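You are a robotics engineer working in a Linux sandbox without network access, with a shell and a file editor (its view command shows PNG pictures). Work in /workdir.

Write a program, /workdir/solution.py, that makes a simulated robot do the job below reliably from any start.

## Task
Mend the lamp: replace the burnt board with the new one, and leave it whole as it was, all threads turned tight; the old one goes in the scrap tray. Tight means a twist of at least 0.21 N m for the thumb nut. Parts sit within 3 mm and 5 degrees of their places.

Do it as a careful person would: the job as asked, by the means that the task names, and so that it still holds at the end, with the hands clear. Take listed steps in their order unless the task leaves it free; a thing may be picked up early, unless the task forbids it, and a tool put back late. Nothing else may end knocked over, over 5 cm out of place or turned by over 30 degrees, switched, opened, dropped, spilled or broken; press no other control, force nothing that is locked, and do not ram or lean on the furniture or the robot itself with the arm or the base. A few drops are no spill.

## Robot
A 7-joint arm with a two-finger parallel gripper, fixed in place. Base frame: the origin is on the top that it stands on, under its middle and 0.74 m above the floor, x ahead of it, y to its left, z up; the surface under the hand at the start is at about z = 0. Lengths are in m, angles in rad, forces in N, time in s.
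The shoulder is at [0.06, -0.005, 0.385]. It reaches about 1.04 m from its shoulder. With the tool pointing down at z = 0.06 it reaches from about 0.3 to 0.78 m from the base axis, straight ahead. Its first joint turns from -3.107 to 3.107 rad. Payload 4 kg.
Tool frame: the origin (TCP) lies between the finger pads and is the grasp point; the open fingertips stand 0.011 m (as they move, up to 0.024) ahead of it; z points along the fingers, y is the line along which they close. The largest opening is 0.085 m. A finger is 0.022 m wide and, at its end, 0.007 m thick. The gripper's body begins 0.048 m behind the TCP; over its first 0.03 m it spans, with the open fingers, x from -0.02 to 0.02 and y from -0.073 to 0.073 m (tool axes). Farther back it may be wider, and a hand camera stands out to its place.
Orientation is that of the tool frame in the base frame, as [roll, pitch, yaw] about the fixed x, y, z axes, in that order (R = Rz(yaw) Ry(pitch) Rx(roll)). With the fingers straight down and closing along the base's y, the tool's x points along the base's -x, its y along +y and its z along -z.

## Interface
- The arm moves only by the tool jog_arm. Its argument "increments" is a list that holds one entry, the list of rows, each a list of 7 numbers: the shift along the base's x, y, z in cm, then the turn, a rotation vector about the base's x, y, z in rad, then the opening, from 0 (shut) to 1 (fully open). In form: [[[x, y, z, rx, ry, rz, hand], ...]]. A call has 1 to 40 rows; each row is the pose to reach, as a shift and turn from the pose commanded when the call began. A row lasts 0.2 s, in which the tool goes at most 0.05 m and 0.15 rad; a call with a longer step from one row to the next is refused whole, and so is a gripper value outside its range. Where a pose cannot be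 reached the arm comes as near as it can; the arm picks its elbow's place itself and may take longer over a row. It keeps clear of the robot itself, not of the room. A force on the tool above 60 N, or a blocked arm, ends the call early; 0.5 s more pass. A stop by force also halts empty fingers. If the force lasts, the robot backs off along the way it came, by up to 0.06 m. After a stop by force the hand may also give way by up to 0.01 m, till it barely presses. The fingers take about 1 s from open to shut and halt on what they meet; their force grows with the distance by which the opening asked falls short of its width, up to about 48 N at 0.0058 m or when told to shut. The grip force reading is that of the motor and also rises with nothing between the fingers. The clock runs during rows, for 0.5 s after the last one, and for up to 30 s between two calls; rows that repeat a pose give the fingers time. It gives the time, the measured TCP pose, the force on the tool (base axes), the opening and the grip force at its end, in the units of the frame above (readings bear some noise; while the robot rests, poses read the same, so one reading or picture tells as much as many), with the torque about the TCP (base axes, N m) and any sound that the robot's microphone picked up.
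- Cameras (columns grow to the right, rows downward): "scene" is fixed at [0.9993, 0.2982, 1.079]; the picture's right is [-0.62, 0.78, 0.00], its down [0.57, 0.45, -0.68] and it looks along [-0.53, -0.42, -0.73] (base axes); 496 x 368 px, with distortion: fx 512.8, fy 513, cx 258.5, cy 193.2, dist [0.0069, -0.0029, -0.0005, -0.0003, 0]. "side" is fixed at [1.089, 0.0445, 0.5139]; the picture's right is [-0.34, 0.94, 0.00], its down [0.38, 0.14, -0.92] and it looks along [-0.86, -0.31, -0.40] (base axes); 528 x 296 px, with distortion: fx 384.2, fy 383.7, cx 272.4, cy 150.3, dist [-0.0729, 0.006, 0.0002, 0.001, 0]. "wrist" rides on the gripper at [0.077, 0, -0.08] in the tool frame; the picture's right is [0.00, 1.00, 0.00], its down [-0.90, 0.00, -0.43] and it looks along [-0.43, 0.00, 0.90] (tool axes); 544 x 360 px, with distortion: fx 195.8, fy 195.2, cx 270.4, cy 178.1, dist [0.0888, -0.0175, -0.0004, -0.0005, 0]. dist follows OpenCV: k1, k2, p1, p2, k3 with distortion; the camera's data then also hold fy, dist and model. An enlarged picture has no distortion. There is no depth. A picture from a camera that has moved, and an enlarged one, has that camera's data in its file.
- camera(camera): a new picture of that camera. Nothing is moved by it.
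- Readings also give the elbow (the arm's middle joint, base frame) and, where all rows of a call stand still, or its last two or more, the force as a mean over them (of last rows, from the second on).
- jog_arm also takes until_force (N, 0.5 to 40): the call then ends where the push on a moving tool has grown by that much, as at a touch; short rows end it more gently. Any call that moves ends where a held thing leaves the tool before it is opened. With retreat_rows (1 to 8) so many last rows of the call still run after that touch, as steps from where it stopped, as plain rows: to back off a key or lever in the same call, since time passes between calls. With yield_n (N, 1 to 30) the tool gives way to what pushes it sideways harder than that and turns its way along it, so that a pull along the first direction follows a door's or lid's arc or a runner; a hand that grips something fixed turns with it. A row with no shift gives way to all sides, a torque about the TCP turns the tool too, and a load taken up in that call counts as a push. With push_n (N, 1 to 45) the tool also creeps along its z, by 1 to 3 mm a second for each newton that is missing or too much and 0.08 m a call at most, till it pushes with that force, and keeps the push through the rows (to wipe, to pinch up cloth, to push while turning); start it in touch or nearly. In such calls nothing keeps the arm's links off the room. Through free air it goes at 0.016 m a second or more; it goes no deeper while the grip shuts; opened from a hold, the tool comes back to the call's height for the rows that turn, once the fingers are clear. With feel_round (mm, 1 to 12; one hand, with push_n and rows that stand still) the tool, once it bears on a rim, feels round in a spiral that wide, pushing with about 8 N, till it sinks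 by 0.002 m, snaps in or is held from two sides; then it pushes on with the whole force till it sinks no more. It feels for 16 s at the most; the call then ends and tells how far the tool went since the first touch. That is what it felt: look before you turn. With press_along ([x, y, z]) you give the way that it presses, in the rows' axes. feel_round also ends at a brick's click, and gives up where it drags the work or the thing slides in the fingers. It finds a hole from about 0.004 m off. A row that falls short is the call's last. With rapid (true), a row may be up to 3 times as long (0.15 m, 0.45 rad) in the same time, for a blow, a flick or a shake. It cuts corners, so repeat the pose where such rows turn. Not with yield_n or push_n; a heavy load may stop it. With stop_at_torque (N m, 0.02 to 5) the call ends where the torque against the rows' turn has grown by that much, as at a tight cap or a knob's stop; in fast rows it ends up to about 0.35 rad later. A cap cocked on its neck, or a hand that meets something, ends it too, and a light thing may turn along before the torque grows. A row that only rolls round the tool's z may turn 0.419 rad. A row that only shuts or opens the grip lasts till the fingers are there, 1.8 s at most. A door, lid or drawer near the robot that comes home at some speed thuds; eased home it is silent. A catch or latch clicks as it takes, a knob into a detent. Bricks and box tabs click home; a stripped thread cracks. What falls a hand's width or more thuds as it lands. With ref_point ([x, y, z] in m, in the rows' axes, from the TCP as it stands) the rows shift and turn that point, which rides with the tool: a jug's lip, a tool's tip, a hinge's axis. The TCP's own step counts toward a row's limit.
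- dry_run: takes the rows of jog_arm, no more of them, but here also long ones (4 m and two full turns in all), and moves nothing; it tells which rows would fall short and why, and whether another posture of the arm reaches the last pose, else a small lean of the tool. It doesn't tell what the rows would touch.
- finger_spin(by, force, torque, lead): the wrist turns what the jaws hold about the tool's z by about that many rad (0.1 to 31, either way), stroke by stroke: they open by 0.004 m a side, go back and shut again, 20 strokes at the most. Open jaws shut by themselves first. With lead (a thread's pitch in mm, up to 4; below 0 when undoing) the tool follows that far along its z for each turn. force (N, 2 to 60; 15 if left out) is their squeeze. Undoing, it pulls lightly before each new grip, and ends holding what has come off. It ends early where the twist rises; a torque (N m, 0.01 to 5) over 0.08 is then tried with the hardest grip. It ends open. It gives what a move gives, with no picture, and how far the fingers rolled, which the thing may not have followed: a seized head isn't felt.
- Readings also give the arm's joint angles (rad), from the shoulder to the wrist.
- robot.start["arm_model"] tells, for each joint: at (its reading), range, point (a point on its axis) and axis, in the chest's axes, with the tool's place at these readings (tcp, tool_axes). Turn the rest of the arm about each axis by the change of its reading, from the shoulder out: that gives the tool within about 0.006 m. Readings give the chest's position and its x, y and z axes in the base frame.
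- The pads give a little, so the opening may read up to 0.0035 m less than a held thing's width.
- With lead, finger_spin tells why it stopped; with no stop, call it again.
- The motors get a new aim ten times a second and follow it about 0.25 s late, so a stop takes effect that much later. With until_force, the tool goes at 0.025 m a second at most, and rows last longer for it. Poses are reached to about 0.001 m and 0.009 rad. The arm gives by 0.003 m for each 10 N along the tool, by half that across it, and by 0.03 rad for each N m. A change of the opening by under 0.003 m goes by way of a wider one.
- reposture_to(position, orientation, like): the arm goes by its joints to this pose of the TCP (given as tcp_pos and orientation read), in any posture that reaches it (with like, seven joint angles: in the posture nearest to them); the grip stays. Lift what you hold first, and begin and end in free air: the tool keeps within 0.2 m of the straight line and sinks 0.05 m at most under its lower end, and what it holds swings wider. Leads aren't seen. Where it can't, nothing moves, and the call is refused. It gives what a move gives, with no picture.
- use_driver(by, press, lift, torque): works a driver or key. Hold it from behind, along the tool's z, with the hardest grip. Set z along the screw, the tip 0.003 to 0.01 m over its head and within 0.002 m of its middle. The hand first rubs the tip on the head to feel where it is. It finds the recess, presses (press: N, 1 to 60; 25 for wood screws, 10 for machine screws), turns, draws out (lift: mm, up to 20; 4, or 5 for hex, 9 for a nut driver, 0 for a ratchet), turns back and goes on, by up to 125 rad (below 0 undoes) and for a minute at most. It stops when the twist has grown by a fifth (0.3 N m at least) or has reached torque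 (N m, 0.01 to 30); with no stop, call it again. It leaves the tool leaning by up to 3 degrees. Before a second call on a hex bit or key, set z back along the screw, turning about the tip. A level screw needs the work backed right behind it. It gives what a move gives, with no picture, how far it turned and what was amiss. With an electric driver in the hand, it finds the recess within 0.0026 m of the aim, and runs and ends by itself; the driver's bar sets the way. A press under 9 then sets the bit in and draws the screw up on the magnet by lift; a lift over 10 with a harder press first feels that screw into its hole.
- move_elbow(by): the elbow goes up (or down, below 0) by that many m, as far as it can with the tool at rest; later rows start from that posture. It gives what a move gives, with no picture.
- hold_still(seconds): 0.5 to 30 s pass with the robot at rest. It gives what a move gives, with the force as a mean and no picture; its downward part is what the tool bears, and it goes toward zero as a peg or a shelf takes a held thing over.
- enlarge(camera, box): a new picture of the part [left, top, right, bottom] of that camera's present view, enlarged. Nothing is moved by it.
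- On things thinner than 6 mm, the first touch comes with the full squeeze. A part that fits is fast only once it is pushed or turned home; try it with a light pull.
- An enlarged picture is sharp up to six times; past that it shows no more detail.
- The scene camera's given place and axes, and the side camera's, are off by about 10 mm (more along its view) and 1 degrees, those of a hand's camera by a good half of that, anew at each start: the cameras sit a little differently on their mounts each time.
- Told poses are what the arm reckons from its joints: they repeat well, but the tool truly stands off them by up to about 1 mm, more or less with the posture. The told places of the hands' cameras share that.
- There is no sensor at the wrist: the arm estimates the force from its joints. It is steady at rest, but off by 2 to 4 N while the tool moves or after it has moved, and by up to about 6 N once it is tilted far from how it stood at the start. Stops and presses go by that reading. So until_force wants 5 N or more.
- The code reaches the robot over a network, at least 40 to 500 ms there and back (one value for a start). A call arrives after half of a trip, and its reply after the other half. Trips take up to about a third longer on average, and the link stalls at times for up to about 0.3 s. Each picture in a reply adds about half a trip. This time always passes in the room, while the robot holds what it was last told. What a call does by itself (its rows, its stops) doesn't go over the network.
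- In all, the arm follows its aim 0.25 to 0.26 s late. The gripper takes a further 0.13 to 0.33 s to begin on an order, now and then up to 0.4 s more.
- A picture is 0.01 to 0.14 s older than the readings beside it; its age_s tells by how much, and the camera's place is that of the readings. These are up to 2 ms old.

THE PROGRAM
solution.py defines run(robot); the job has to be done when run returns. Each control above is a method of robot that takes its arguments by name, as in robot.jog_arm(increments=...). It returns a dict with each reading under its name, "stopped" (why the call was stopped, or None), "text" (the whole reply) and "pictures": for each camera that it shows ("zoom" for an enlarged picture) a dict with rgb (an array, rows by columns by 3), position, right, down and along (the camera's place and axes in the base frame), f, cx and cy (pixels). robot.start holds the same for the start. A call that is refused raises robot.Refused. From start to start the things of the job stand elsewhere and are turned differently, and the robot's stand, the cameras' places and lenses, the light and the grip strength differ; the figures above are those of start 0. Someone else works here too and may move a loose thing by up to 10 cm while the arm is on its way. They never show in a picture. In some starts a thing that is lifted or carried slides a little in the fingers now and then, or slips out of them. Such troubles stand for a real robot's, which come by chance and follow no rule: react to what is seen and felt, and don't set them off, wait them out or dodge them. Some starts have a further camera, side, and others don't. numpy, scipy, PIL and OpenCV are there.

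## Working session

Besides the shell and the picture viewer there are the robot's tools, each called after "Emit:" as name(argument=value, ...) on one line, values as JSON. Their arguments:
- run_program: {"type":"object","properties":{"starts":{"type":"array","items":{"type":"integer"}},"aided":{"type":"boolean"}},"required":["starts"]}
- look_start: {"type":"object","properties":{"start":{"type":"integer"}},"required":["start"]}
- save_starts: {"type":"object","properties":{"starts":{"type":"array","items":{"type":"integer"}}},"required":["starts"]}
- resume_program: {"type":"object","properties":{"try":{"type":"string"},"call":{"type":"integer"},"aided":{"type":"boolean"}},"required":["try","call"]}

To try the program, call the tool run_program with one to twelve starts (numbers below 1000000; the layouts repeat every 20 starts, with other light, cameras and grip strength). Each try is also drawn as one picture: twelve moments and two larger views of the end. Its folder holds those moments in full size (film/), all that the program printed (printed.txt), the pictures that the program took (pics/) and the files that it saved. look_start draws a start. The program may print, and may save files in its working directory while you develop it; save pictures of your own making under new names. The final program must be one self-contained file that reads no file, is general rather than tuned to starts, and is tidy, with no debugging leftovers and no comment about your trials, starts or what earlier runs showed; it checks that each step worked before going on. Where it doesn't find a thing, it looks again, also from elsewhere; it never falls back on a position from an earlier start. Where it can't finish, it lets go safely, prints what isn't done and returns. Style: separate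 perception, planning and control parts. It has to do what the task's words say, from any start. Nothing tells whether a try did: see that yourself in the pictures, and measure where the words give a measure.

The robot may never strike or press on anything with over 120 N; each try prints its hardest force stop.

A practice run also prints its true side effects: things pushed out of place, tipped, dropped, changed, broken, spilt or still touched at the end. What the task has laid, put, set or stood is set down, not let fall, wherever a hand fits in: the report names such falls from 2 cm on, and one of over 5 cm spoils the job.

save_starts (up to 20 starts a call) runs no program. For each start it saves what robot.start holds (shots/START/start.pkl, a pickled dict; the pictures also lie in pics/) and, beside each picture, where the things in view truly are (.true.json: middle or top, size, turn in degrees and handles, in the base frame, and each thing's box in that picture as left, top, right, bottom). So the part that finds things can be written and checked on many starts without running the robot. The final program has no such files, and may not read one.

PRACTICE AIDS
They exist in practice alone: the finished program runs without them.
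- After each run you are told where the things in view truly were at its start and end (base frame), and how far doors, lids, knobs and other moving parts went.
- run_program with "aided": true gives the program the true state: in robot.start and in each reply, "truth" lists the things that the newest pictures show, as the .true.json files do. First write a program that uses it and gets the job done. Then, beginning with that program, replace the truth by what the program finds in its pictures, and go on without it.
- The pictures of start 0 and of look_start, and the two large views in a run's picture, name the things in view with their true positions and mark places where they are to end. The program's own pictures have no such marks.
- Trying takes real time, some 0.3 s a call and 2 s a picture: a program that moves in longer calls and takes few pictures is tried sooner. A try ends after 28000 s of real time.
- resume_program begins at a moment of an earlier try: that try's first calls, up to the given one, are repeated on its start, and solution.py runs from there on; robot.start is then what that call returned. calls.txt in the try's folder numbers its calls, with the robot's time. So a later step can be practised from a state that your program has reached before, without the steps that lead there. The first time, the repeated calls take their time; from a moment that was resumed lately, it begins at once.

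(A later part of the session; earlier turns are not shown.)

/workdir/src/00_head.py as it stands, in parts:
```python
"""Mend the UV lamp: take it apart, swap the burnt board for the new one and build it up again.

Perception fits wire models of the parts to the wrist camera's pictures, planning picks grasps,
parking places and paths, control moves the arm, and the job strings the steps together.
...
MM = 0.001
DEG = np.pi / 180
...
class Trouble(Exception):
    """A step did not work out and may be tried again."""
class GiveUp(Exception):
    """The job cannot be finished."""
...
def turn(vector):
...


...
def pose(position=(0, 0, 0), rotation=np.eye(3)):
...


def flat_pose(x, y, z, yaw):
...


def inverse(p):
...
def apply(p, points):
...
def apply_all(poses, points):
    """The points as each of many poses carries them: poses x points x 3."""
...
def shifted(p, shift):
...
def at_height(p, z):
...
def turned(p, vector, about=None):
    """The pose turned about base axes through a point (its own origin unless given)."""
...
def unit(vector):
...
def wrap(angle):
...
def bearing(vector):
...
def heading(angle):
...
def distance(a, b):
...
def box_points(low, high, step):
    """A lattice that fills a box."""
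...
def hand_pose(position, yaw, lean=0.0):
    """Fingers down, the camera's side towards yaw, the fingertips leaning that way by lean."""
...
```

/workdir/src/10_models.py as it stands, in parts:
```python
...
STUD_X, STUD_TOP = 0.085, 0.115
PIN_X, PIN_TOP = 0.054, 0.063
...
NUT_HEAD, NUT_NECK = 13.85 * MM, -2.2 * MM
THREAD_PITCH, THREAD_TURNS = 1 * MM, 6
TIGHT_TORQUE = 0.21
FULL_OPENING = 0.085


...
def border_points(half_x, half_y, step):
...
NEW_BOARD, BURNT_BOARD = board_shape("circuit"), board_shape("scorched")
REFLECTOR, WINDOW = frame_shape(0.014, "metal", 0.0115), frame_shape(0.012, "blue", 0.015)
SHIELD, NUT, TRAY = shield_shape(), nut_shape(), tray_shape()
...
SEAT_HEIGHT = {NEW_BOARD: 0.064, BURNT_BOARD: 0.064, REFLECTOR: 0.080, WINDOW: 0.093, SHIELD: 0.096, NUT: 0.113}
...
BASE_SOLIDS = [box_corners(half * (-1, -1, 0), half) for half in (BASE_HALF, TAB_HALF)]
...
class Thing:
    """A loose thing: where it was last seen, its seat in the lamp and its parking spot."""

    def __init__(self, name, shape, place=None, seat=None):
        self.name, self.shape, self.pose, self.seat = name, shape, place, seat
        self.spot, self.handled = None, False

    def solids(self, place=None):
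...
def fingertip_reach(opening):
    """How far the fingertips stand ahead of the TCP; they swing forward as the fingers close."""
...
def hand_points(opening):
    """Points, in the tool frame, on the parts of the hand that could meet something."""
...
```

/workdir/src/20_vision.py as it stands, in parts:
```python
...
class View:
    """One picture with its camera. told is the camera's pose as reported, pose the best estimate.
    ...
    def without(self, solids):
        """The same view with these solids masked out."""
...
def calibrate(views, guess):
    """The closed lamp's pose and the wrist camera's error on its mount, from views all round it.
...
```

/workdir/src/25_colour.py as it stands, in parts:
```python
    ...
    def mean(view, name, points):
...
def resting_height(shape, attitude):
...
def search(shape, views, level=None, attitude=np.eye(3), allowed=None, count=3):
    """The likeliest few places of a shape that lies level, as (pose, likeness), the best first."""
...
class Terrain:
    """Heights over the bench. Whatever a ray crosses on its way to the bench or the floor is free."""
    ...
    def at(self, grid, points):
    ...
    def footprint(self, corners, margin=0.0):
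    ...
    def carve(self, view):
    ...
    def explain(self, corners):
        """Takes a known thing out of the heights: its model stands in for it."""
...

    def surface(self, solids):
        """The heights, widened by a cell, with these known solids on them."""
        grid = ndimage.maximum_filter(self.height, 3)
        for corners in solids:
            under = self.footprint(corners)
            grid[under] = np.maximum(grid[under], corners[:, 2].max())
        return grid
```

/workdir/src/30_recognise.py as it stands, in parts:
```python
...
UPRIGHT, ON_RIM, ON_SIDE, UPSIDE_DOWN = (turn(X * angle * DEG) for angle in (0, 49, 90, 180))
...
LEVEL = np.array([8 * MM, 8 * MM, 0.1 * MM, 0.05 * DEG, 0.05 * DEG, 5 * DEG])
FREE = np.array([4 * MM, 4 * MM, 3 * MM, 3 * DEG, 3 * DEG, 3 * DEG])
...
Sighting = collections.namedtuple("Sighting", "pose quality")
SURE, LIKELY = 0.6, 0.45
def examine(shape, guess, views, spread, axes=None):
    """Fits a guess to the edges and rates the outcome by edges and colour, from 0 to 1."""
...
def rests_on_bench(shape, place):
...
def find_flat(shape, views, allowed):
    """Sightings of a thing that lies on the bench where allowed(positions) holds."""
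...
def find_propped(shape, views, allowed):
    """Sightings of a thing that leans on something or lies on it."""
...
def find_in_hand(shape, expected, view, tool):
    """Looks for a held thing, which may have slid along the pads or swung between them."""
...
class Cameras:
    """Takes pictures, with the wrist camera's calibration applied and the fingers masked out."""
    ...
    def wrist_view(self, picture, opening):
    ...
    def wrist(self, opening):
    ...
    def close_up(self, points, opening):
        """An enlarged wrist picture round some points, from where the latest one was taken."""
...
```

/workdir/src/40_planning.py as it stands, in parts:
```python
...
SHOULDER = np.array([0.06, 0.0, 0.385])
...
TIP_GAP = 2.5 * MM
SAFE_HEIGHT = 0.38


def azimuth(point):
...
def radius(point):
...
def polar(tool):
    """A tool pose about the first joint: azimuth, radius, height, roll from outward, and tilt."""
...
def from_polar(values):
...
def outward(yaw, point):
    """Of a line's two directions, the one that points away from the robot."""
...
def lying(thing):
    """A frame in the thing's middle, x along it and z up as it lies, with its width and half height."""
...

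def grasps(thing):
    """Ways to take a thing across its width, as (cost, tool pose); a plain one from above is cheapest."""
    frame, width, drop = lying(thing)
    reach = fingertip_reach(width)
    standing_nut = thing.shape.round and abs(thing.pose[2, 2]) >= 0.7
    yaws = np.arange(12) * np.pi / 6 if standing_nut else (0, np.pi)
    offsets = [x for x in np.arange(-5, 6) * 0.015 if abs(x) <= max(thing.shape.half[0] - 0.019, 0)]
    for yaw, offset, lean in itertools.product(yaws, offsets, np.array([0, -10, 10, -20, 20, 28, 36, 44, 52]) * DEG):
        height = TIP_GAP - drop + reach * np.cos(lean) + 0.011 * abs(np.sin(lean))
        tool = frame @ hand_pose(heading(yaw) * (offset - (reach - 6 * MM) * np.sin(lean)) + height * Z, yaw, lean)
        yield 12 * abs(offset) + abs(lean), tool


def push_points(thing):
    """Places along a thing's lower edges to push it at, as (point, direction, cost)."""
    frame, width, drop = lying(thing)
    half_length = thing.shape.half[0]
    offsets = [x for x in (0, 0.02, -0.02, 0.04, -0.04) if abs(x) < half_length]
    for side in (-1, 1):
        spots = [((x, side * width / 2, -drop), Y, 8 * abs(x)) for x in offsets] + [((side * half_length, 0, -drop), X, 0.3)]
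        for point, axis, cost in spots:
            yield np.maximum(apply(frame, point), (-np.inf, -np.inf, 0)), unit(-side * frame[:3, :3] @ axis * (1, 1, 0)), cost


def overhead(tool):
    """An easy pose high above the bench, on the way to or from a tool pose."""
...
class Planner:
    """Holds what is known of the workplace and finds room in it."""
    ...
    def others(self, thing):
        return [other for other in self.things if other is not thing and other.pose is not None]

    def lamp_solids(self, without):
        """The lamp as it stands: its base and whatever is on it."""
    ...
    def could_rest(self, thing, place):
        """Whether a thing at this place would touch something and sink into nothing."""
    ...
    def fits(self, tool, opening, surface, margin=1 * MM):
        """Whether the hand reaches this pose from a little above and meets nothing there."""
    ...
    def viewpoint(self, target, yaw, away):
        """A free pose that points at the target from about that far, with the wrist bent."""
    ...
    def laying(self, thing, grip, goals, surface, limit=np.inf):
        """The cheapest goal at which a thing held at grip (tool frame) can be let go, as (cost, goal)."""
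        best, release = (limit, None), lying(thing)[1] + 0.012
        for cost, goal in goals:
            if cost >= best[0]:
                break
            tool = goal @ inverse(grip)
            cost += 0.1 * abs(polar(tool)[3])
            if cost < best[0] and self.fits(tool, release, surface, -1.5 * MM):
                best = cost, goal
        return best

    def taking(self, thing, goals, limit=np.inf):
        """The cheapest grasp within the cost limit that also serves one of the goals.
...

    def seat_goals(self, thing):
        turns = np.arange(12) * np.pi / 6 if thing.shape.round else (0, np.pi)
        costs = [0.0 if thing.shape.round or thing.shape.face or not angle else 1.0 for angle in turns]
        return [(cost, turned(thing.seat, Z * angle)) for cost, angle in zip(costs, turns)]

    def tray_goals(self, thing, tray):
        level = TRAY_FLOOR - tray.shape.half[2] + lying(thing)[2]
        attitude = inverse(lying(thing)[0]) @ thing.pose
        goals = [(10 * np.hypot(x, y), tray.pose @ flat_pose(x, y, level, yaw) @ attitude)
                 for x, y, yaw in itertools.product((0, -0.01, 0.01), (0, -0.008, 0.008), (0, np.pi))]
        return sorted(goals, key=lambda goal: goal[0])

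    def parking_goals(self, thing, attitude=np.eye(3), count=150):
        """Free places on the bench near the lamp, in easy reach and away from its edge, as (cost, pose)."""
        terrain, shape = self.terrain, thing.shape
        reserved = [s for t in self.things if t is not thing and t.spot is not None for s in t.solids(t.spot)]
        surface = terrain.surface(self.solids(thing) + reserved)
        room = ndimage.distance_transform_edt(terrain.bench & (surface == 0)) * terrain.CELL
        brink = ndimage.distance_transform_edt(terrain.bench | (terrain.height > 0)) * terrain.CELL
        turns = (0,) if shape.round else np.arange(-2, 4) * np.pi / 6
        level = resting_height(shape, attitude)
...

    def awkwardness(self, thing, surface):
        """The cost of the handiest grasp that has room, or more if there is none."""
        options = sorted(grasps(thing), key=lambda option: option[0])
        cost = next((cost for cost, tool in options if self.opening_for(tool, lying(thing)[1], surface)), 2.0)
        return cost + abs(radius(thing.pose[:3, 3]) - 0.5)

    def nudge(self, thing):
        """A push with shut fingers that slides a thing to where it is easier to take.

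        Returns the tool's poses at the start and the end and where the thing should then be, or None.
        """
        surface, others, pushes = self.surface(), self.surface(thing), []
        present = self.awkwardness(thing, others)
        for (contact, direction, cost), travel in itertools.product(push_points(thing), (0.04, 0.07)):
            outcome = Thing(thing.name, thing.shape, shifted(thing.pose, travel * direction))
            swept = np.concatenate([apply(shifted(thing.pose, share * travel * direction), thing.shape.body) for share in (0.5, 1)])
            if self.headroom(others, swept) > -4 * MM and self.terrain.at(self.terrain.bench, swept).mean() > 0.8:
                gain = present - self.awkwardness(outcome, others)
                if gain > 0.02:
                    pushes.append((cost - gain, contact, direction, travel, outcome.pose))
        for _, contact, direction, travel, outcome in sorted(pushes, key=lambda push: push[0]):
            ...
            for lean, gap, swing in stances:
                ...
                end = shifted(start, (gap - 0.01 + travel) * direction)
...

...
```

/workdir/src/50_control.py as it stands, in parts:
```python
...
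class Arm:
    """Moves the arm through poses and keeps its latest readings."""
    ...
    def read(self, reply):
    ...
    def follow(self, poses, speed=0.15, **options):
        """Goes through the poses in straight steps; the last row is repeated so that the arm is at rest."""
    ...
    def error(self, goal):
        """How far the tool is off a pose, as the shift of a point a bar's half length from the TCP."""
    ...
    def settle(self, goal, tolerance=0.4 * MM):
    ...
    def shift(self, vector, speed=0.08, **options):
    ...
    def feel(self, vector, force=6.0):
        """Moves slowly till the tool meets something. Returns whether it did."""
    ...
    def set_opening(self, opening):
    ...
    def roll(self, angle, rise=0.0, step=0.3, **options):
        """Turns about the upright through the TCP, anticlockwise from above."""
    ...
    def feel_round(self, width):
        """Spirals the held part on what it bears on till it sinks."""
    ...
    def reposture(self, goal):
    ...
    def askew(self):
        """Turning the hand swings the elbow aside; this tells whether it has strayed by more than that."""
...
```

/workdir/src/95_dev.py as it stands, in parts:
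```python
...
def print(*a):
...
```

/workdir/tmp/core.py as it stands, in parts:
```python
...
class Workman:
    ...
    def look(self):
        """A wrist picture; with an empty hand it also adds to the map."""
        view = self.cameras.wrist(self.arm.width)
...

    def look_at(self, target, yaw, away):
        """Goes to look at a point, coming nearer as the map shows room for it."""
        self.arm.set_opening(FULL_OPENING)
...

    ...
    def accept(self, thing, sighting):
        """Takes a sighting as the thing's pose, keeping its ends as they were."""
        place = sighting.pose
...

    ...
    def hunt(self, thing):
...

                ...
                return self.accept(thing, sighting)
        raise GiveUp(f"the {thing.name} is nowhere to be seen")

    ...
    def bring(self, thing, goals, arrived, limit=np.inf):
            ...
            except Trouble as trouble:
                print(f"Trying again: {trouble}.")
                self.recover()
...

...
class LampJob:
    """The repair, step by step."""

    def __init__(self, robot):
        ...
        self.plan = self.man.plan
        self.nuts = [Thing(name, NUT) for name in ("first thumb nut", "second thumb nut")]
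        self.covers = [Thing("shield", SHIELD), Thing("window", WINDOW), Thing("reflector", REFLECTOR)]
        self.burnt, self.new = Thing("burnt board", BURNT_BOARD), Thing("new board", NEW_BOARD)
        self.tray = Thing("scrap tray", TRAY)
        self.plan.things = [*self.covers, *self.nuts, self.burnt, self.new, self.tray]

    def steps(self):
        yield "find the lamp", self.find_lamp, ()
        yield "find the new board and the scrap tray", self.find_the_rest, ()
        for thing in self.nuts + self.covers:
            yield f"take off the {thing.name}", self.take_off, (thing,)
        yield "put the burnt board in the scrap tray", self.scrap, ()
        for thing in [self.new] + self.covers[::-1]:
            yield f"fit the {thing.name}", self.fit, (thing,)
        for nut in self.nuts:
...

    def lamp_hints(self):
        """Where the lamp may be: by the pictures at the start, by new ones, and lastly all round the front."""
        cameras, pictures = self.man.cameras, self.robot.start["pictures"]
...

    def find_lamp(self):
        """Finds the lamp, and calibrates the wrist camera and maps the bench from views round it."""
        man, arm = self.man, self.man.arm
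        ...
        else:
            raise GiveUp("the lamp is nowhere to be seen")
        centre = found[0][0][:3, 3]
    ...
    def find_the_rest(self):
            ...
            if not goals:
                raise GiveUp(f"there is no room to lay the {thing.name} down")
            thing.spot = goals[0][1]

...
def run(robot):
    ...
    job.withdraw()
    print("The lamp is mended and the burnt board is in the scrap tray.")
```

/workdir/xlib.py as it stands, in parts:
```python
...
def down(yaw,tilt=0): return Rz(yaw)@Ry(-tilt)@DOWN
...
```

```bash
cd /workdir && git status >/dev/null 2>&1 || (git init -q . && printf 'runs\nshots\ntmp\nstart0\n__pycache__\n' > .gitignore); git add -A >/dev/null 2>&1; git -c user.name=me -c user.email=me@x commit -qm "before rewrite of job" ; python3 - <<'EOF'
import re
p='src/40_planning.py'; s=open(p).read()
a=s.index('def grasps(thing):'); b=s.index('def push_points(thing):')
s=s[:a]+'''def grasps(thing):
    """Ways to take a thing across its width, as (cost, tool pose); a plain one from above is cheapest."""
    frame, width, drop = lying(thing)
    reach, yaws, raises = fingertip_reach(width), (0, np.pi), [0.0]
    offsets = [x for x in np.arange(-5, 6) * 0.015 if abs(x) <= max(thing.shape.half[0] - 0.019, 0)]
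    if thing.shape.round and abs(thing.pose[2, 2]) >= 0.7:
        yaws = np.arange(12) * np.pi / 6
    elif thing.shape.round:
        frame = frame @ pose(X * (thing.shape.half[2] + NUT_NECK) / 2)
    if drop > 0.015 or not rests_on_bench(thing.shape, thing.pose) and frame[2, 2] < np.cos(3 * DEG):
        raises += [3 * MM, max(2 * drop - 0.02, min(6 * MM, 2 * drop - 7 * MM))]
    for yaw, offset, lean, higher in itertools.product(yaws, offsets, LEANS, raises):
        height = TIP_GAP + higher - drop + reach * np.cos(lean) + 0.011 * abs(np.sin(lean))
        along = offset - (reach - 6 * MM) * np.sin(lean)
        yield 12 * abs(offset) + abs(lean) + 20 * higher, frame @ hand_pose(heading(yaw) * along + height * Z, yaw, lean)


def way_out(tool):
    """The direction nearest to straight up in which open fingers leave a thing without touching it."""
    return unit(Z - tool[:3, 1] * tool[2, 1])


'''+s[b:]
s=s.replace('''SAFE_HEIGHT = 0.38
''','''SAFE_HEIGHT = 0.38
LEANS = np.array([0, -10, 10, -20, 20, -30, 30, 38, 45, 52, 60]) * DEG
''')
s=s.replace('''            tool = goal @ inverse(grip)
            cost += 0.1 * abs(polar(tool)[3])
            if cost < best[0] and self.fits(tool, release, surface, -1.5 * MM):
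                best = cost, goal
''','''            tool = goal @ inverse(grip)
            if tool[2, 2] < -np.cos(66 * DEG):
                cost += 0.1 * abs(polar(tool)[3]) + abs(tool[2, 1])
                if cost < best[0] and self.fits(tool, release, surface, -1.5 * MM):
                    best = cost, goal
''')
s=s.replace('''    def seat_goals(self, thing):
        turns''','''    def seat_goals(self, thing):
        """The seat, turned in each way that the part fits it; none for a part that is not upright."""
        if thing.pose[2, 2] < np.cos(30 * DEG):
            return []
        turns''')
a=s.index('    def parking_goals('); b=s.index('    def awkwardness(')
s=s[:a]+'''    def free_spots(self, thing, count):
        """Places on the bench near the lamp, in easy reach and away from its edge, as (cost, upright pose)."""
        terrain, shape = self.terrain, thing.shape
        reserved = [s for t in self.things if t is not thing and t.spot is not None for s in t.solids(t.spot)]
        surface = terrain.surface(self.solids(thing) + reserved)
        room = ndimage.distance_transform_edt(terrain.bench & (surface == 0)) * terrain.CELL
        brink = ndimage.distance_transform_edt(terrain.bench | (terrain.height > 0)) * terrain.CELL
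        turns = (0,) if shape.round else np.arange(-2, 4) * np.pi / 6
        spots = box_points((-0.42, -0.3, shape.half[2]), (0.42, 0.3, shape.half[2]), 0.015)
        places = np.tile(np.eye(4), (len(turns), len(spots), 1, 1))
        places[..., :3, :3] = np.array([turn(Z * angle) for angle in turns])[:, None]
        places[..., :3, 3] = spots
        places = self.lamp @ places.reshape(-1, 4, 4)
        outline, centres = apply_all(places, border_points(*shape.half[:2], 0.02)), places[:, :3, 3]
        space = np.minimum(terrain.at(room, outline).min(1), terrain.at(room, centres))
        home, low_things = thing.seat[:3, 3], (surface > 0) & (surface < 0.035)
        crossed = np.mean([terrain.at(low_things, outline + s * (home - centres)[:, None]) for s in (0.25, 0.5)], (0, 2))
        costs = (2 * np.linalg.norm(centres - home, axis=1) + 0.1 * np.abs(np.repeat(turns, len(spots))) + 0.5 * crossed
                 + 6 * np.maximum(0.055 - space, 0) + 3 * np.maximum(np.abs(radius(centres) - 0.5) - 0.12, 0)
                 + 4 * np.maximum((0.12 if shape.round else 0.06) - terrain.at(brink, outline).min(1), 0))
        wide, opening = ndimage.maximum_filter(surface, 5), min(shape.size[1] + 0.022, FULL_OPENING)

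        def handy(i):
            plain = hand_pose((*centres[i, :2], 0.027), outward(bearing(places[i, :3, 0]), centres[i]))
            return space[i] >= 0.032 and 0.31 < radius(centres[i]) < 0.7 and self.fits(plain, opening, wide)

        return [(costs[i], places[i]) for i in itertools.islice(filter(handy, np.argsort(costs)), count)]

    def parking_goals(self, thing, attitudes=(UPRIGHT,)):
        """Poses in which to lay a thing on the bench, as (cost, pose), the cheapest first."""
        turns = np.arange(-3, 3) * np.pi / 3 if thing.shape.round else (0, np.pi)
        return [(cost, at_height(spot, resting_height(thing.shape, attitude)) @ pose(rotation=turn(Z * angle) @ attitude))
                for cost, spot in self.free_spots(thing, 60) for angle in turns for attitude in attitudes]

    def staging_goals(self, thing):
        """Lists of goals for a thing that no grasp takes straight to its goal: upright, nearer upright, or as it lies."""
        yield self.parking_goals(thing)
        if thing.shape.round and thing.pose[2, 2] < -0.7:
            yield self.parking_goals(thing, [ON_SIDE @ turn(Z * spin) for spin in np.arange(4) * np.pi / 2])
        if not thing.shape.round and lying(thing)[1] < thing.shape.size[1]:
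            yield self.parking_goals(thing, [TIPPING, TIPPING.T])
        if thing.pose[2, 2] < 0.7:
            yield self.parking_goals(thing, [attitude_of(thing)])

'''+s[b:]
s=s.replace('''        attitude = inverse(lying(thing)[0]) @ thing.pose
        goals = [(10 * np.hypot(x, y), tray.pose @ flat_pose(x, y, level, yaw) @ attitude)''','''        goals = [(10 * np.hypot(x, y), tray.pose @ flat_pose(x, y, level, yaw) @ pose(rotation=attitude_of(thing)))''')
s=s.replace('''def grasps(thing):''','''def attitude_of(thing):
    """How a thing is turned, apart from its heading and from any leaning."""
    return lying(thing)[0][:3, :3].T @ thing.pose[:3, :3]


def grasps(thing):''')
s=s.replace('''            outcome = Thing(thing.name, thing.shape, shifted(thing.pose, travel * direction))
''','''            outcome = Thing(thing.name, thing.shape, shifted(settled, travel * direction))
''')
s=s.replace('''        present = self.awkwardness(thing, others)
''','''        present, (frame, _, drop) = self.awkwardness(thing, others), lying(thing)
        settled = flat_pose(*frame[:2, 3], drop, bearing(frame[:3, 0])) @ pose(rotation=attitude_of(thing))
''')
s=s.replace('''LEANS = np''','''TIPPING = turn(X * 50 * DEG)
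LEANS = np''')
open(p,'w').write(s)

p='src/25_colour.py'; s=open(p).read()
s=s.replace('''    def surface(self, solids):''','''    def block(self, corners, height):
        """Enters something that was felt but not seen."""
        under = self.footprint(corners)
        self.height[under] = np.maximum(self.height[under], height)

    def surface(self, solids):''')
open(p,'w').write(s)
EOF
cat > src/60_scout.py <<'EOF'
# ======================================================================================
# Skills: getting about and finding things
# ======================================================================================

class Scout:
    """Moves the hand over the bench and finds things on it."""

    def __init__(self, robot):
        self.arm, self.cameras, self.plan = Arm(robot), Cameras(robot), Planner()
        self.held, self.grip = None, None

    def travel(self, goal):
        """Goes to a tool pose: up as far as needed, round, and down."""
        arm, body = self.arm, hand_points(round(self.arm.width, 3))
        if self.held:
            body = np.concatenate([body, apply(self.grip, self.held.shape.body)])
        if arm.error(goal) > 0.01:
            route = self.plan.route(arm.tool, goal, body, self.held)
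            arm.follow(route[:1] + route + route[-1:], 0.14 if self.held else 0.2)
        arm.follow([goal], 0.1)

    def go(self, goal):
        """Travels to a tool pose; with an empty hand, a posture that has strayed is first set right."""
        if not self.held and self.arm.askew():
            with contextlib.suppress(Trouble):
                self.travel(overhead(self.arm.tool))
            if self.arm.tool[2, 3] > SAFE_HEIGHT - 0.03:
                self.arm.reposture(overhead(goal))
        self.travel(goal)

    def look(self):
        """A wrist picture; with an empty hand it also adds to the map."""
        view = self.cameras.wrist(self.arm.width)
        if not self.held and self.plan.lamp is not None:
            self.plan.terrain.carve(view)
        return view

    def look_at(self, target, yaw, away):
        """Goes to look at a point, coming nearer as the map shows room for it."""
        self.arm.set_opening(FULL_OPENING)
        view = None
        for _ in range(4):
            goal = self.plan.viewpoint(target, yaw, away)
            if view is not None and distance(goal, pose(target)) > distance(self.arm.tool, pose(target)) - 0.02:
                break
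            self.go(goal)
            view = self.look()
        return view

    def detail(self, shape, centre, view):
        """The view itself, or a close-up round a point for a small thing."""
        return self.cameras.close_up(shape.corners + centre, self.arm.width) if shape.round else view

    def confirm(self, thing, view):
        """Looks for a thing just where it should be."""
        level = thing.pose[2, 2] > np.cos(0.2 * DEG) or rests_on_bench(thing.shape, thing.pose)
        on_thread = thing.shape.round and thing.handled and thing.seated()
        return confirm(thing.shape, thing.pose, [self.detail(thing.shape, thing.pose[:3, 3], view)], level and not on_thread)

    def accept(self, thing, sighting):
        """Takes a sighting as the thing's pose, keeping its ends as they were."""
        place = sighting.pose
        if thing.pose is not None and place[:3, 0] @ thing.pose[:3, 0] < 0:
            place = place @ pose(rotation=turn(Z * np.pi))
        thing.pose, thing.lost = place, False
        if rests_on_bench(thing.shape, place):
            self.plan.terrain.explain(apply(place, thing.shape.corners))

    def sightings(self, thing, views, allowed):
        """Where the views suggest that a thing lies, the likeliest first."""
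        def possible(found):
            return [sighting for sighting in found if self.plan.could_rest(thing, sighting.pose)]

        lamp = self.plan.lamp_solids(thing)
        found = possible(find_flat(thing.shape, [view.without(lamp) for view in views], allowed))
        if thing.handled and not any(sighting.quality > 0.85 for sighting in found):
            found += possible(find_propped(thing.shape, views, allowed))
            found.append(examine(thing.shape, thing.seat, views, FREE))
        return sorted(found, key=lambda sighting: -sighting.quality)

    def study(self, thing, target, close):
        """Looks at a place from three sides, widely or from close by, and returns the sightings of a thing."""
        views, away = [], 0.11 if close and thing.shape is not TRAY else 0.22
        for swing in np.array([1.2, 0, -1.2]) * (1 if polar(self.arm.tool)[3] > 0 else -1):
            with contextlib.suppress(Trouble):
                view = self.look_at(target, azimuth(target) + swing, away)
                views.append(self.detail(thing.shape, target, view) if close else view)
        return self.sightings(thing, views, self.plan.elsewhere(thing, target, 0.1 if close else 0.6)) if views else []

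    def stations(self, thing):
        """Places to search round: where the thing was, where the fixed cameras point, and all along the bench."""
        if thing.pose is not None:
            yield thing.pose[:3, 3] * (1, 1, 0)
        allowed = self.plan.elsewhere(thing, self.plan.lamp[:3, 3], 0.8, mapped=False)
        hints = [hint for view in self.cameras.room() for hint in search(thing.shape, [view], allowed=allowed, count=1)]
        yield from (place[:3, 3] for place, score in sorted(hints, key=lambda hint: -hint[1]) if score > 0.45)
        yield from apply(self.plan.lamp, [(x, 0, 0) for x in (0, -0.3, 0.3)])

    def hunt(self, thing):
        """Searches for a thing, and follows up the best leads from close by."""
        runner_up = Sighting(None, 0.0)
        for station in self.stations(thing):
            visited = []
            for lead in self.study(thing, station, close=False):
                if lead.quality > 0.2 and len(visited) < 3 and all(distance(lead.pose, p) > 0.04 for p in visited):
                    visited.append(lead.pose)
                    for sighting in self.study(thing, lead.pose[:3, 3], close=True)[:1]:
                        if sighting.quality > SURE:
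                            return self.accept(thing, sighting)
                        runner_up = max(runner_up, sighting, key=lambda s: s.quality)
        if runner_up.quality < LIKELY:
            raise GiveUp(f"the {thing.name} is nowhere to be seen")
        self.accept(thing, runner_up)

    def locate(self, thing):
        """Measures a thing from close by, searching for it if it is not where it should be."""
        if not thing.lost:
            centre = thing.pose[:3, 3]
            along = self.plan.lamp[:3, 0] if thing.shape.round else thing.pose[:3, 0]
            for swing in (0, -0.8 * np.sign(wrap(outward(bearing(along), centre) - azimuth(centre)) + 1e-6)):
                view = self.look_at(centre, outward(bearing(along), centre) + swing, 0.16 if thing.shape is TRAY else 0.1)
                sighting = self.confirm(thing, view)
                if sighting.quality > SURE:
                    return self.accept(thing, sighting)
        self.hunt(thing)


EOF
cat > src/65_hands.py <<'EOF'
# ======================================================================================
# Skills: taking, laying down and screwing
# ======================================================================================

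class Workman(Scout):
    """Takes, carries, lays down and screws things, and checks each of these steps."""

    STROKE = 1.85

    def approach(self, thing, tool, opening):
        """Brings the open fingers round a thing, after a last look at it from just above."""
        arm, before = self.arm, lying(thing)[0]
        arm.set_opening(opening)
        self.go(shifted(tool, 0.035 * way_out(tool)))
        sighting = self.confirm(thing, self.look())
        if sighting.quality < LIKELY:
            raise Trouble(f"the {thing.name} is no longer where it was")
        self.accept(thing, sighting)
        if not thing.handled and thing.seated() and not thing.shape.face:
            thing.seat = flat_pose(*thing.pose[:2, 3], thing.seat[2, 3], bearing(thing.pose[:3, 0]))
        thing.handled, after = True, lying(thing)[0]
        swing = wrap(2 * (bearing(after[:3, 0]) - bearing(before[:3, 0]))) / 2
        tool = shifted(turned(tool, Z * swing, before[:3, 3]), (after[:3, 3] - before[:3, 3]) * (1, 1, 0))
        arm.settle(shifted(tool, 0.03 * way_out(tool)), 1 * MM)
        if arm.follow([shifted(tool, 1 * MM * way_out(tool))], 0.025, until_force=9):
            raise Trouble(f"the fingers met something beside the {thing.name}")
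        arm.settle(tool, 0.6 * MM)

    def close_on(self, thing):
        self.arm.set_opening(0.0)
        if abs(self.arm.width - lying(thing)[1] + 1 * MM) > 5 * MM:
            raise Trouble(f"the fingers did not close on the {thing.name}")

    def hold(self, thing):
        self.held, self.grip = thing, inverse(self.arm.tool) @ thing.pose
        self.grip[1, 3] = 0

    def held_pose(self):
        return self.arm.tool @ self.grip

    def take(self, thing, tool, opening):
        """Grips a thing and lifts it free."""
        self.approach(thing, tool, opening)
        if thing.shape.round and thing.seated():
            self.unscrew(thing)
        else:
            self.close_on(thing)
            self.hold(thing)
        bottom = apply(self.held_pose(), thing.shape.corners)[:, 2].min()
        on_studs = bottom > PIN_TOP
        if self.arm.feel(Z * (max(STUD_TOP + 6 * MM - bottom, 4 * MM) if on_studs else 0.014), 16):
            raise Trouble(f"the {thing.name} is caught")
        self.check_grip()

    def check_grip(self):
        """Measures where the held thing sits in the fingers. Returns whether it could be seen."""
        thing, tool = self.held, self.arm.tool
        thing.pose = self.held_pose()
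        if self.arm.width < EMPTY_HAND:
            raise Trouble(f"the {thing.name} is gone from the fingers")
        sighting = find_in_hand(thing.shape, thing.pose, self.detail(thing.shape, thing.pose[:3, 3], self.look()), tool)
        if sighting.quality > LIKELY:
            thing.pose, self.grip = sighting.pose, inverse(tool) @ sighting.pose
        return sighting.quality > LIKELY

    def let_go(self, place):
        """Opens the fingers and draws them out, leaving the held thing at this place."""
        self.arm.set_opening(min(self.arm.width + 0.013, FULL_OPENING))
        self.held.pose, self.held = place, None
        self.arm.shift(0.035 * way_out(self.arm.tool))

    def height_over(self, goal):
        return self.held_pose()[2, 3] - goal[2, 3]

    def lay(self, goals):
        """Carries the held thing to the best of the goals and sets it down there."""
        thing = self.held
        goal = self.plan.laying(thing, self.grip, goals, self.plan.surface(thing))[1]
        if goal is None:
            raise Trouble(f"the {thing.name} cannot be set down as it is held")
        if distance(goal, thing.seat) < 1 * MM:
            return self.insert(goal)
        self.go(shifted(goal, 0.014 * Z) @ inverse(self.grip))
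        self.check_grip()
        self.arm.settle(shifted(goal, 0.012 * Z) @ inverse(self.grip), 2.5 * MM)
        if not self.arm.feel(-0.022 * Z) or self.height_over(goal) > 8 * MM:
            self.plan.terrain.block(apply(goal, thing.shape.corners), 0.02)
            raise Trouble(f"the {thing.name} did not come down where it should")
        self.let_go(goal)

    def insert(self, seat):
        """Threads the held part onto its studs or pins, and lowers it into its seat."""
        arm, thing = self.arm, self.held
        hover = (PIN_TOP if thing.shape.face else STUD_TOP) + 6 * MM + thing.shape.half[2] - seat[2, 3]
        stop = THREAD_TURNS * THREAD_PITCH if thing.shape.round else 0

        def lowered(force):
            if self.height_over(seat) > stop + 2 * MM:
                arm.feel(-Z * (self.height_over(seat) - stop + 3 * MM), force)
            return self.height_over(seat) <= stop + 2 * MM

        for attempt in range(4):
            self.go(shifted(seat, Z * hover) @ inverse(self.grip))
            if not self.check_grip() and attempt:
                break
            arm.settle(shifted(seat, Z * hover) @ inverse(self.grip))
            if not lowered(6):
                arm.feel_round(3 * MM)
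            if lowered(8):
                return self.let_go(shifted(seat, Z * stop))
            if arm.feel(Z * (hover - self.height_over(seat)), 12):
                return self.let_go(self.held_pose())
        raise Trouble(f"the {thing.name} does not go into its seat")

    def recover(self):
        """Leaves the hand empty and clear after a step that went wrong."""
        arm, thing = self.arm, self.held
        with contextlib.suppress(Trouble):
            if thing and arm.width > EMPTY_HAND and not arm.feel(0.02 * Z, 16):
                self.lay(self.plan.parking_goals(thing, [attitude_of(thing)]))
        if self.held:
            with contextlib.suppress(Trouble):
                if arm.width > EMPTY_HAND:
                    arm.feel(-Z * arm.tool[2, 3])
            thing.pose, thing.lost, self.held = self.held_pose(), True, None
        with contextlib.suppress(Trouble):
            if arm.width > EMPTY_HAND:
                arm.set_opening(min(arm.width + 0.013, FULL_OPENING))
            arm.shift(0.05 * way_out(arm.tool), 0.05)

    def nudge(self, thing):
        """Slides a thing with shut fingers to where it is easier to take."""
        push = self.plan.nudge(thing)
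        if push is None:
            raise GiveUp(f"the {thing.name} lies where the hand cannot get at it")
        start, end, outcome = push
        self.arm.set_opening(0.0)
        self.go(shifted(start, 0.03 * Z))
        if not self.arm.follow([start], 0.025, until_force=9):
            self.arm.follow([end], 0.025, until_force=20)
            self.arm.shift(-3 * MM * unit(end[:3, 3] - start[:3, 3]))
            thing.pose, thing.lost = outcome, True
        self.arm.shift(0.04 * Z)

    def bring(self, thing, goals, arrived, limit=np.inf):
        """Moves a thing to one of goals() till arrived(), by way of the bench if no one grasp serves."""
        for _ in range(12):
            try:
                self.locate(thing)
                if arrived():
                    return
                options = itertools.chain([(goals(), limit)], ((each, np.inf) for each in self.plan.staging_goals(thing)))
                for targets, most in options:
                    grasp = targets and self.plan.taking(thing, targets, most)
                    if grasp:
                        self.take(thing, *grasp)
                        self.lay(targets)
                        break
                else:
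                    self.nudge(thing)
            except Trouble as trouble:
                print(f"Trying again: {trouble}.")
                self.recover()
        raise GiveUp(f"the {thing.name} could not be put where it belongs")

    def regrip(self, nut, swing):
        """Lets go of a nut on its stud and takes it again, the hand swung that far from outward.

        Returns the moment that the open hand read, as the zero for a measurement.
        """
        arm, centre = self.arm, nut.pose[:3, 3]
        height = TIP_GAP + 0.5 * MM - nut.shape.half[2] + fingertip_reach(nut.shape.size[0])
        arm.set_opening(0.037)
        arm.roll(swing - polar(arm.tool)[3], step=0.4)
        arm.settle(hand_pose(centre + Z * height, azimuth(centre) + swing), 0.8 * MM)
        zero = arm.moment[2]
        self.close_on(nut)
        return zero

    def stroke(self, nut, way, **options):
        """Turns a nut by one stroke, up (way 1) or down (-1) its thread. Returns whether a stop ended it."""
        self.regrip(nut, -way * self.STROKE)
        before, room = polar(self.arm.tool)[3], min(nut.seat[2, 3] - nut.pose[2, 3], 0)
        stopped = self.arm.roll(2 * way * self.STROKE, max(way * self.STROKE / np.pi * THREAD_PITCH, room), **options)
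        nut.pose = shifted(nut.pose, Z * max((polar(self.arm.tool)[3] - before) / (2 * np.pi) * THREAD_PITCH, room))
        return stopped

    def unscrew(self, nut):
        """Turns a nut till a light pull finds it free, and ends holding it."""
        for _ in range(3 * THREAD_TURNS):
            self.stroke(nut, 1)
            if nut.pose[2, 3] - nut.seat[2, 3] > (THREAD_TURNS - 0.8) * THREAD_PITCH:
                self.hold(nut)
                if not self.arm.feel(7 * MM * Z):
                    return
                self.held = None
                self.arm.settle(nut.pose @ inverse(self.grip), 1.5 * MM)
        raise Trouble(f"the {nut.name} does not come off")

    def reach_for(self, nut):
        grasp = self.plan.taking(nut, [(0, nut.pose)])
        if grasp is None:
            raise Trouble(f"there is no room round the {nut.name}")
        self.approach(nut, *grasp)

    def leave_nut(self):
        self.arm.set_opening(0.04)
        self.arm.shift(0.035 * Z)

    def run_down(self, nut, turns):
        """Turns a nut part of the way down its thread."""
        self.reach_for(nut)
        for _ in range(int(turns * np.pi / self.STROKE)):
            if self.stroke(nut, -1, step=0.25, stop_at_torque=1.5 * TIGHT_TORQUE):
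                break
        self.leave_nut()

    def strain(self, nut, wanted):
        """Turns a nut on in small steps till it stands the wanted twist. Returns the last twist measured."""
        zero, twist = self.regrip(nut, 0.3), 0.0
        for _ in range(14):
            twist = self.arm.strain(-0.04) - zero
            if twist >= wanted:
                break
        return twist

    def tighten(self, nut, nearly_home):
        """Screws a nut down and returns the twist that it stood."""
        self.reach_for(nut)
        wanted = 1.8 * TIGHT_TORQUE
        for _ in range(3 * THREAD_TURNS):
            if nearly_home:
                twist = self.strain(nut, wanted)
                if twist >= wanted:
                    self.leave_nut()
                    return twist
                if twist > 0.5 * TIGHT_TORQUE:
                    wanted = max(0.9 * wanted, 1.3 * TIGHT_TORQUE)
            stopped = self.stroke(nut, -1, step=0.25, stop_at_torque=1.5 * TIGHT_TORQUE)
            nearly_home = stopped or nut.pose[2, 3] < nut.seat[2, 3] + 0.01 * MM
        raise Trouble(f"the {nut.name} does not come tight")


EOF
cat > src/70_job.py <<'EOF'
# ======================================================================================
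# The job
# ======================================================================================

class LampJob:
    """The repair, step by step."""

    def __init__(self, robot):
        self.start, self.man = robot.start, Workman(robot)
        self.plan, self.survey = self.man.plan, []
        self.nuts = [Thing(name, NUT) for name in ("first thumb nut", "second thumb nut")]
        self.covers = [Thing("shield", SHIELD), Thing("window", WINDOW), Thing("reflector", REFLECTOR)]
        self.burnt, self.new = Thing("burnt board", BURNT_BOARD), Thing("new board", NEW_BOARD)
        self.tray = Thing("scrap tray", TRAY)
        self.plan.things = [*self.covers, *self.nuts, self.burnt, self.new, self.tray]

    def steps(self):
        """The steps as (what is to be done, action). The nuts are tightened in turn, so that the parts stay level."""
        first, second = self.nuts
        yield "find the lamp", self.find_lamp
        yield "find the new board and the scrap tray", self.find_the_rest
        for thing in self.nuts + self.covers:
            yield f"take off the {thing.name}", functools.partial(self.take_off, thing)
        yield "put the burnt board in the scrap tray", self.scrap
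        for thing in [self.new] + self.covers[::-1]:
            yield f"fit the {thing.name}", functools.partial(self.fit, thing)
        yield f"screw on the {first.name}", functools.partial(self.screw_on, first)
        yield f"screw the {second.name} tight", functools.partial(self.fasten, second)
        yield f"screw the {first.name} tight", functools.partial(self.fasten, first)
        yield f"check that the {second.name} is still tight", functools.partial(self.fasten, second)
        yield "check that the lamp is whole", self.inspect

    def lamp_hints(self):
        """Where the lamp may be: by the pictures at the start, by new ones, and lastly all round the front."""
        cameras = self.man.cameras
        views = [cameras.wrist_view(picture, self.man.arm.width) if name == "wrist" else View(picture)
                 for name, picture in self.start["pictures"].items()]
        for _ in range(2):
            hints = [hint for view in views for hint in search(SHIELD, [view], SEAT_HEIGHT[SHIELD], count=1)]
            yield from (place[:3, 3] for place, score in sorted(hints, key=lambda hint: -hint[1]) if score > 0.45)
            views = cameras.room()
        yield from (SHOULDER + 0.42 * heading(angle) for angle in (0, 0.6, -0.6))

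    def survey_lamp(self, hint):
        """Looks for the lamp from above a hint and then from all round it. Returns what calibrate does, or None."""
        man, arm = self.man, self.man.arm
        arm.reposture(from_polar([azimuth(hint), np.clip(radius(hint), 0.3, 0.6), SAFE_HEIGHT, 0, 0, 0, 0]))
        self.survey = [man.look()]
        for place, score in search(SHIELD, self.survey, SEAT_HEIGHT[SHIELD], count=1):
            if score > 0.5 and examine(SHIELD, place, self.survey, LEVEL).quality > 0.3:
                centre = place[:3, 3]
                along, out = outward(bearing(place[:3, 0]), centre), azimuth(centre)
                for z, yaw in zip((SAFE_HEIGHT, 0.18, 0.16, 0.18, SAFE_HEIGHT), (out + 1.5, out + 1.5, along, out - 1.5, out - 1.5)):
                    arm.follow([hand_pose((*centre[:2], z), yaw)], 0.2)
                    self.survey.append(man.look())
                return calibrate(self.survey, flat_pose(*centre[:2], 0, along))
        return None

    def find_lamp(self):
        """Finds the lamp, and calibrates the wrist camera and maps the bench from views round it."""
        man, arm = self.man, self.man.arm
        arm.shift(Z * max(SAFE_HEIGHT + 0.02 - arm.tool[2, 3], 0), 0.15)
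        result = next((found for found in map(self.survey_lamp, self.lamp_hints()) if found and found[2] > SURE), None)
        if result is None:
            raise GiveUp("the lamp is nowhere to be seen")
        self.plan.lamp, man.cameras.mount_error, _ = result
        man.cameras.tone = np.median([view.tone for view in self.survey], axis=0)
        for view in self.survey:
            view.pose = view.told @ man.cameras.mount_error
            self.plan.terrain.carve(view)
        self.plan.terrain.explain(apply(self.plan.lamp, np.concatenate(BASE_SOLIDS)))
        for thing, x in zip([*self.covers, self.burnt, self.new, *self.nuts], (0, 0, 0, 0, 0, STUD_X, -STUD_X)):
            thing.seat = self.plan.lamp @ pose((x, 0, SEAT_HEIGHT[thing.shape]))
            if thing is not self.new:
                thing.pose, thing.lost = thing.seat, False

    def find_the_rest(self):
        """Finds the tray and the new board before anything is taken apart, and sets parking spots aside."""
        for thing in (self.tray, self.new):
            allowed = self.plan.elsewhere(thing, self.plan.lamp[:3, 3], 0.8)
            for sighting in self.man.sightings(thing, self.survey, allowed)[:1]:
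                if sighting.quality > 0.3:
                    thing.pose, thing.lost = sighting.pose, False
            self.persist(functools.partial(self.man.locate, thing))
        for thing in self.covers + self.nuts:
            spots = self.plan.free_spots(thing, 1)
            if not spots:
                raise GiveUp(f"there is no room to lay the {thing.name} down")
            thing.spot = spots[0][1]

    def persist(self, action):
        """Runs an action, and again after a trouble."""
        for _ in range(3):
            try:
                return action()
            except Trouble as trouble:
                print(f"Trying again: {trouble}.")
                self.man.recover()
        return action()

    def take_off(self, thing):
        self.man.bring(thing, lambda: self.plan.parking_goals(thing), lambda: thing.pose[2, 3] < 0.04)
        thing.spot = None

    def scrap(self):
        def in_tray():
            corners = apply(inverse(self.tray.pose), self.burnt.solids()[0])
            return np.all(np.abs(corners[:, :2]) < TRAY.half[:2]) and corners[:, 2].mean() < TRAY.half[2]

        for _ in range(3):
            self.persist(functools.partial(self.man.locate, self.tray))
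            if in_tray():
                return
            self.man.bring(self.burnt, lambda: self.plan.tray_goals(self.burnt, self.tray), in_tray)
        raise GiveUp("the burnt board does not stay in the tray")

    def fit(self, thing):
        self.man.bring(thing, lambda: self.plan.seat_goals(thing), thing.seated, limit=0.4)

    def screw_on(self, nut):
        def action():
            self.fit(nut)
            self.man.run_down(nut, THREAD_TURNS - 1.2)

        self.persist(action)

    def fasten(self, nut):
        def home():
            return nut.seated() and nut.pose[2, 3] < nut.seat[2, 3] + 2 * MM

        def action():
            self.fit(nut)
            twist = self.man.tighten(nut, home())
            self.man.locate(nut)
            if not home():
                raise Trouble(f"the {nut.name} stands proud")
            print(f"The {nut.name} stands a twist of {twist:.2f} N m.")

        self.persist(action)

    def inspect(self):
        shield = self.covers[0]
        self.persist(functools.partial(self.man.locate, shield))
        if not shield.seated():
            raise GiveUp("the shield does not sit right")

    def withdraw(self):
        """Leaves the hand empty and clear of everything."""
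        arm = self.man.arm
        if self.man.held or arm.opening < arm.width - 3 * MM:
            self.man.recover()
        with contextlib.suppress(Trouble):
            arm.shift(Z * max(0.28 - arm.tool[2, 3], 0), 0.1)


def run(robot):
    job = LampJob(robot)
    steps = list(job.steps())
    for number, (_, action) in enumerate(steps):
        try:
            action()
        except (Trouble, GiveUp) as reason:
            job.withdraw()
            print(f"Stopped, because {reason}. Not done: {'; '.join(name for name, _ in steps[number:])}.")
            return
    job.withdraw()
    print("The lamp is mended and the burnt board is in the scrap tray.")
EOF
python3 - <<'EOF'
p='/workdir/src/10_models.py'; s=open(p).read()
s=s.replace('''    def __init__(self, name, shape, place=None, seat=None):
        self.name, self.shape, self.pose, self.seat = name, shape, place, seat
        self.spot, self.handled = None, False
''','''    def __init__(self, name, shape, place=None):
        self.name, self.shape, self.pose, self.seat, self.spot = name, shape, place, None, None
        self.lost, self.handled = place is None, False

    def seated(self):
        """Whether the part is in its place in the lamp; a nut may still stand at the top of its thread."""
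        if self.seat is None or self.lost:
            return False
        offset = inverse(self.seat) @ self.pose
        slack = THREAD_TURNS * THREAD_PITCH if self.shape.round else 0
        return (np.linalg.norm(offset[:2, 3]) < 2.5 * MM and -3 * MM < offset[2, 3] < slack + 3 * MM
                and offset[2, 2] > np.cos(5 * DEG) and (self.shape.round or abs(offset[0, 0]) > np.cos(3 * DEG)))
''')
s=s.replace("FULL_OPENING = 0.085\n","FULL_OPENING, EMPTY_HAND = 0.085, 0.008\n")
open(p,'w').write(s)
p='/workdir/src/40_planning.py'; s=open(p).read()
s=s.replace('''        return [other for other in self.things if other is not thing and other.pose is not None]
''','''        return [other for other in self.things if other is not thing and not other.lost]

    def elsewhere(self, thing, centre, reach, mapped=True):
        """A test for positions round a centre and on the bench that no other thing of the same colour accounts for."""
        near_bench = ndimage.maximum_filter(self.terrain.bench, 2 * int((thing.shape.half[1] + 0.02) / Terrain.CELL) + 1)

        def allowed(positions):
            free = np.linalg.norm(positions[:, :2] - centre[:2], axis=1) < reach
            free &= self.terrain.at(near_bench, positions) | (not mapped)
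            for other in self.others(thing):
                if other.shape.tint == thing.shape.tint:
                    free &= np.linalg.norm(positions - other.pose[:3, 3], axis=1) > 0.017
            return free

        return allowed
''')
open(p,'w').write(s)
EOF
grep -n "self.robot" src/*.py | grep -v "50_control\|30_recog"
```

```text
bash: git: command not found
bash: git: command not found
```

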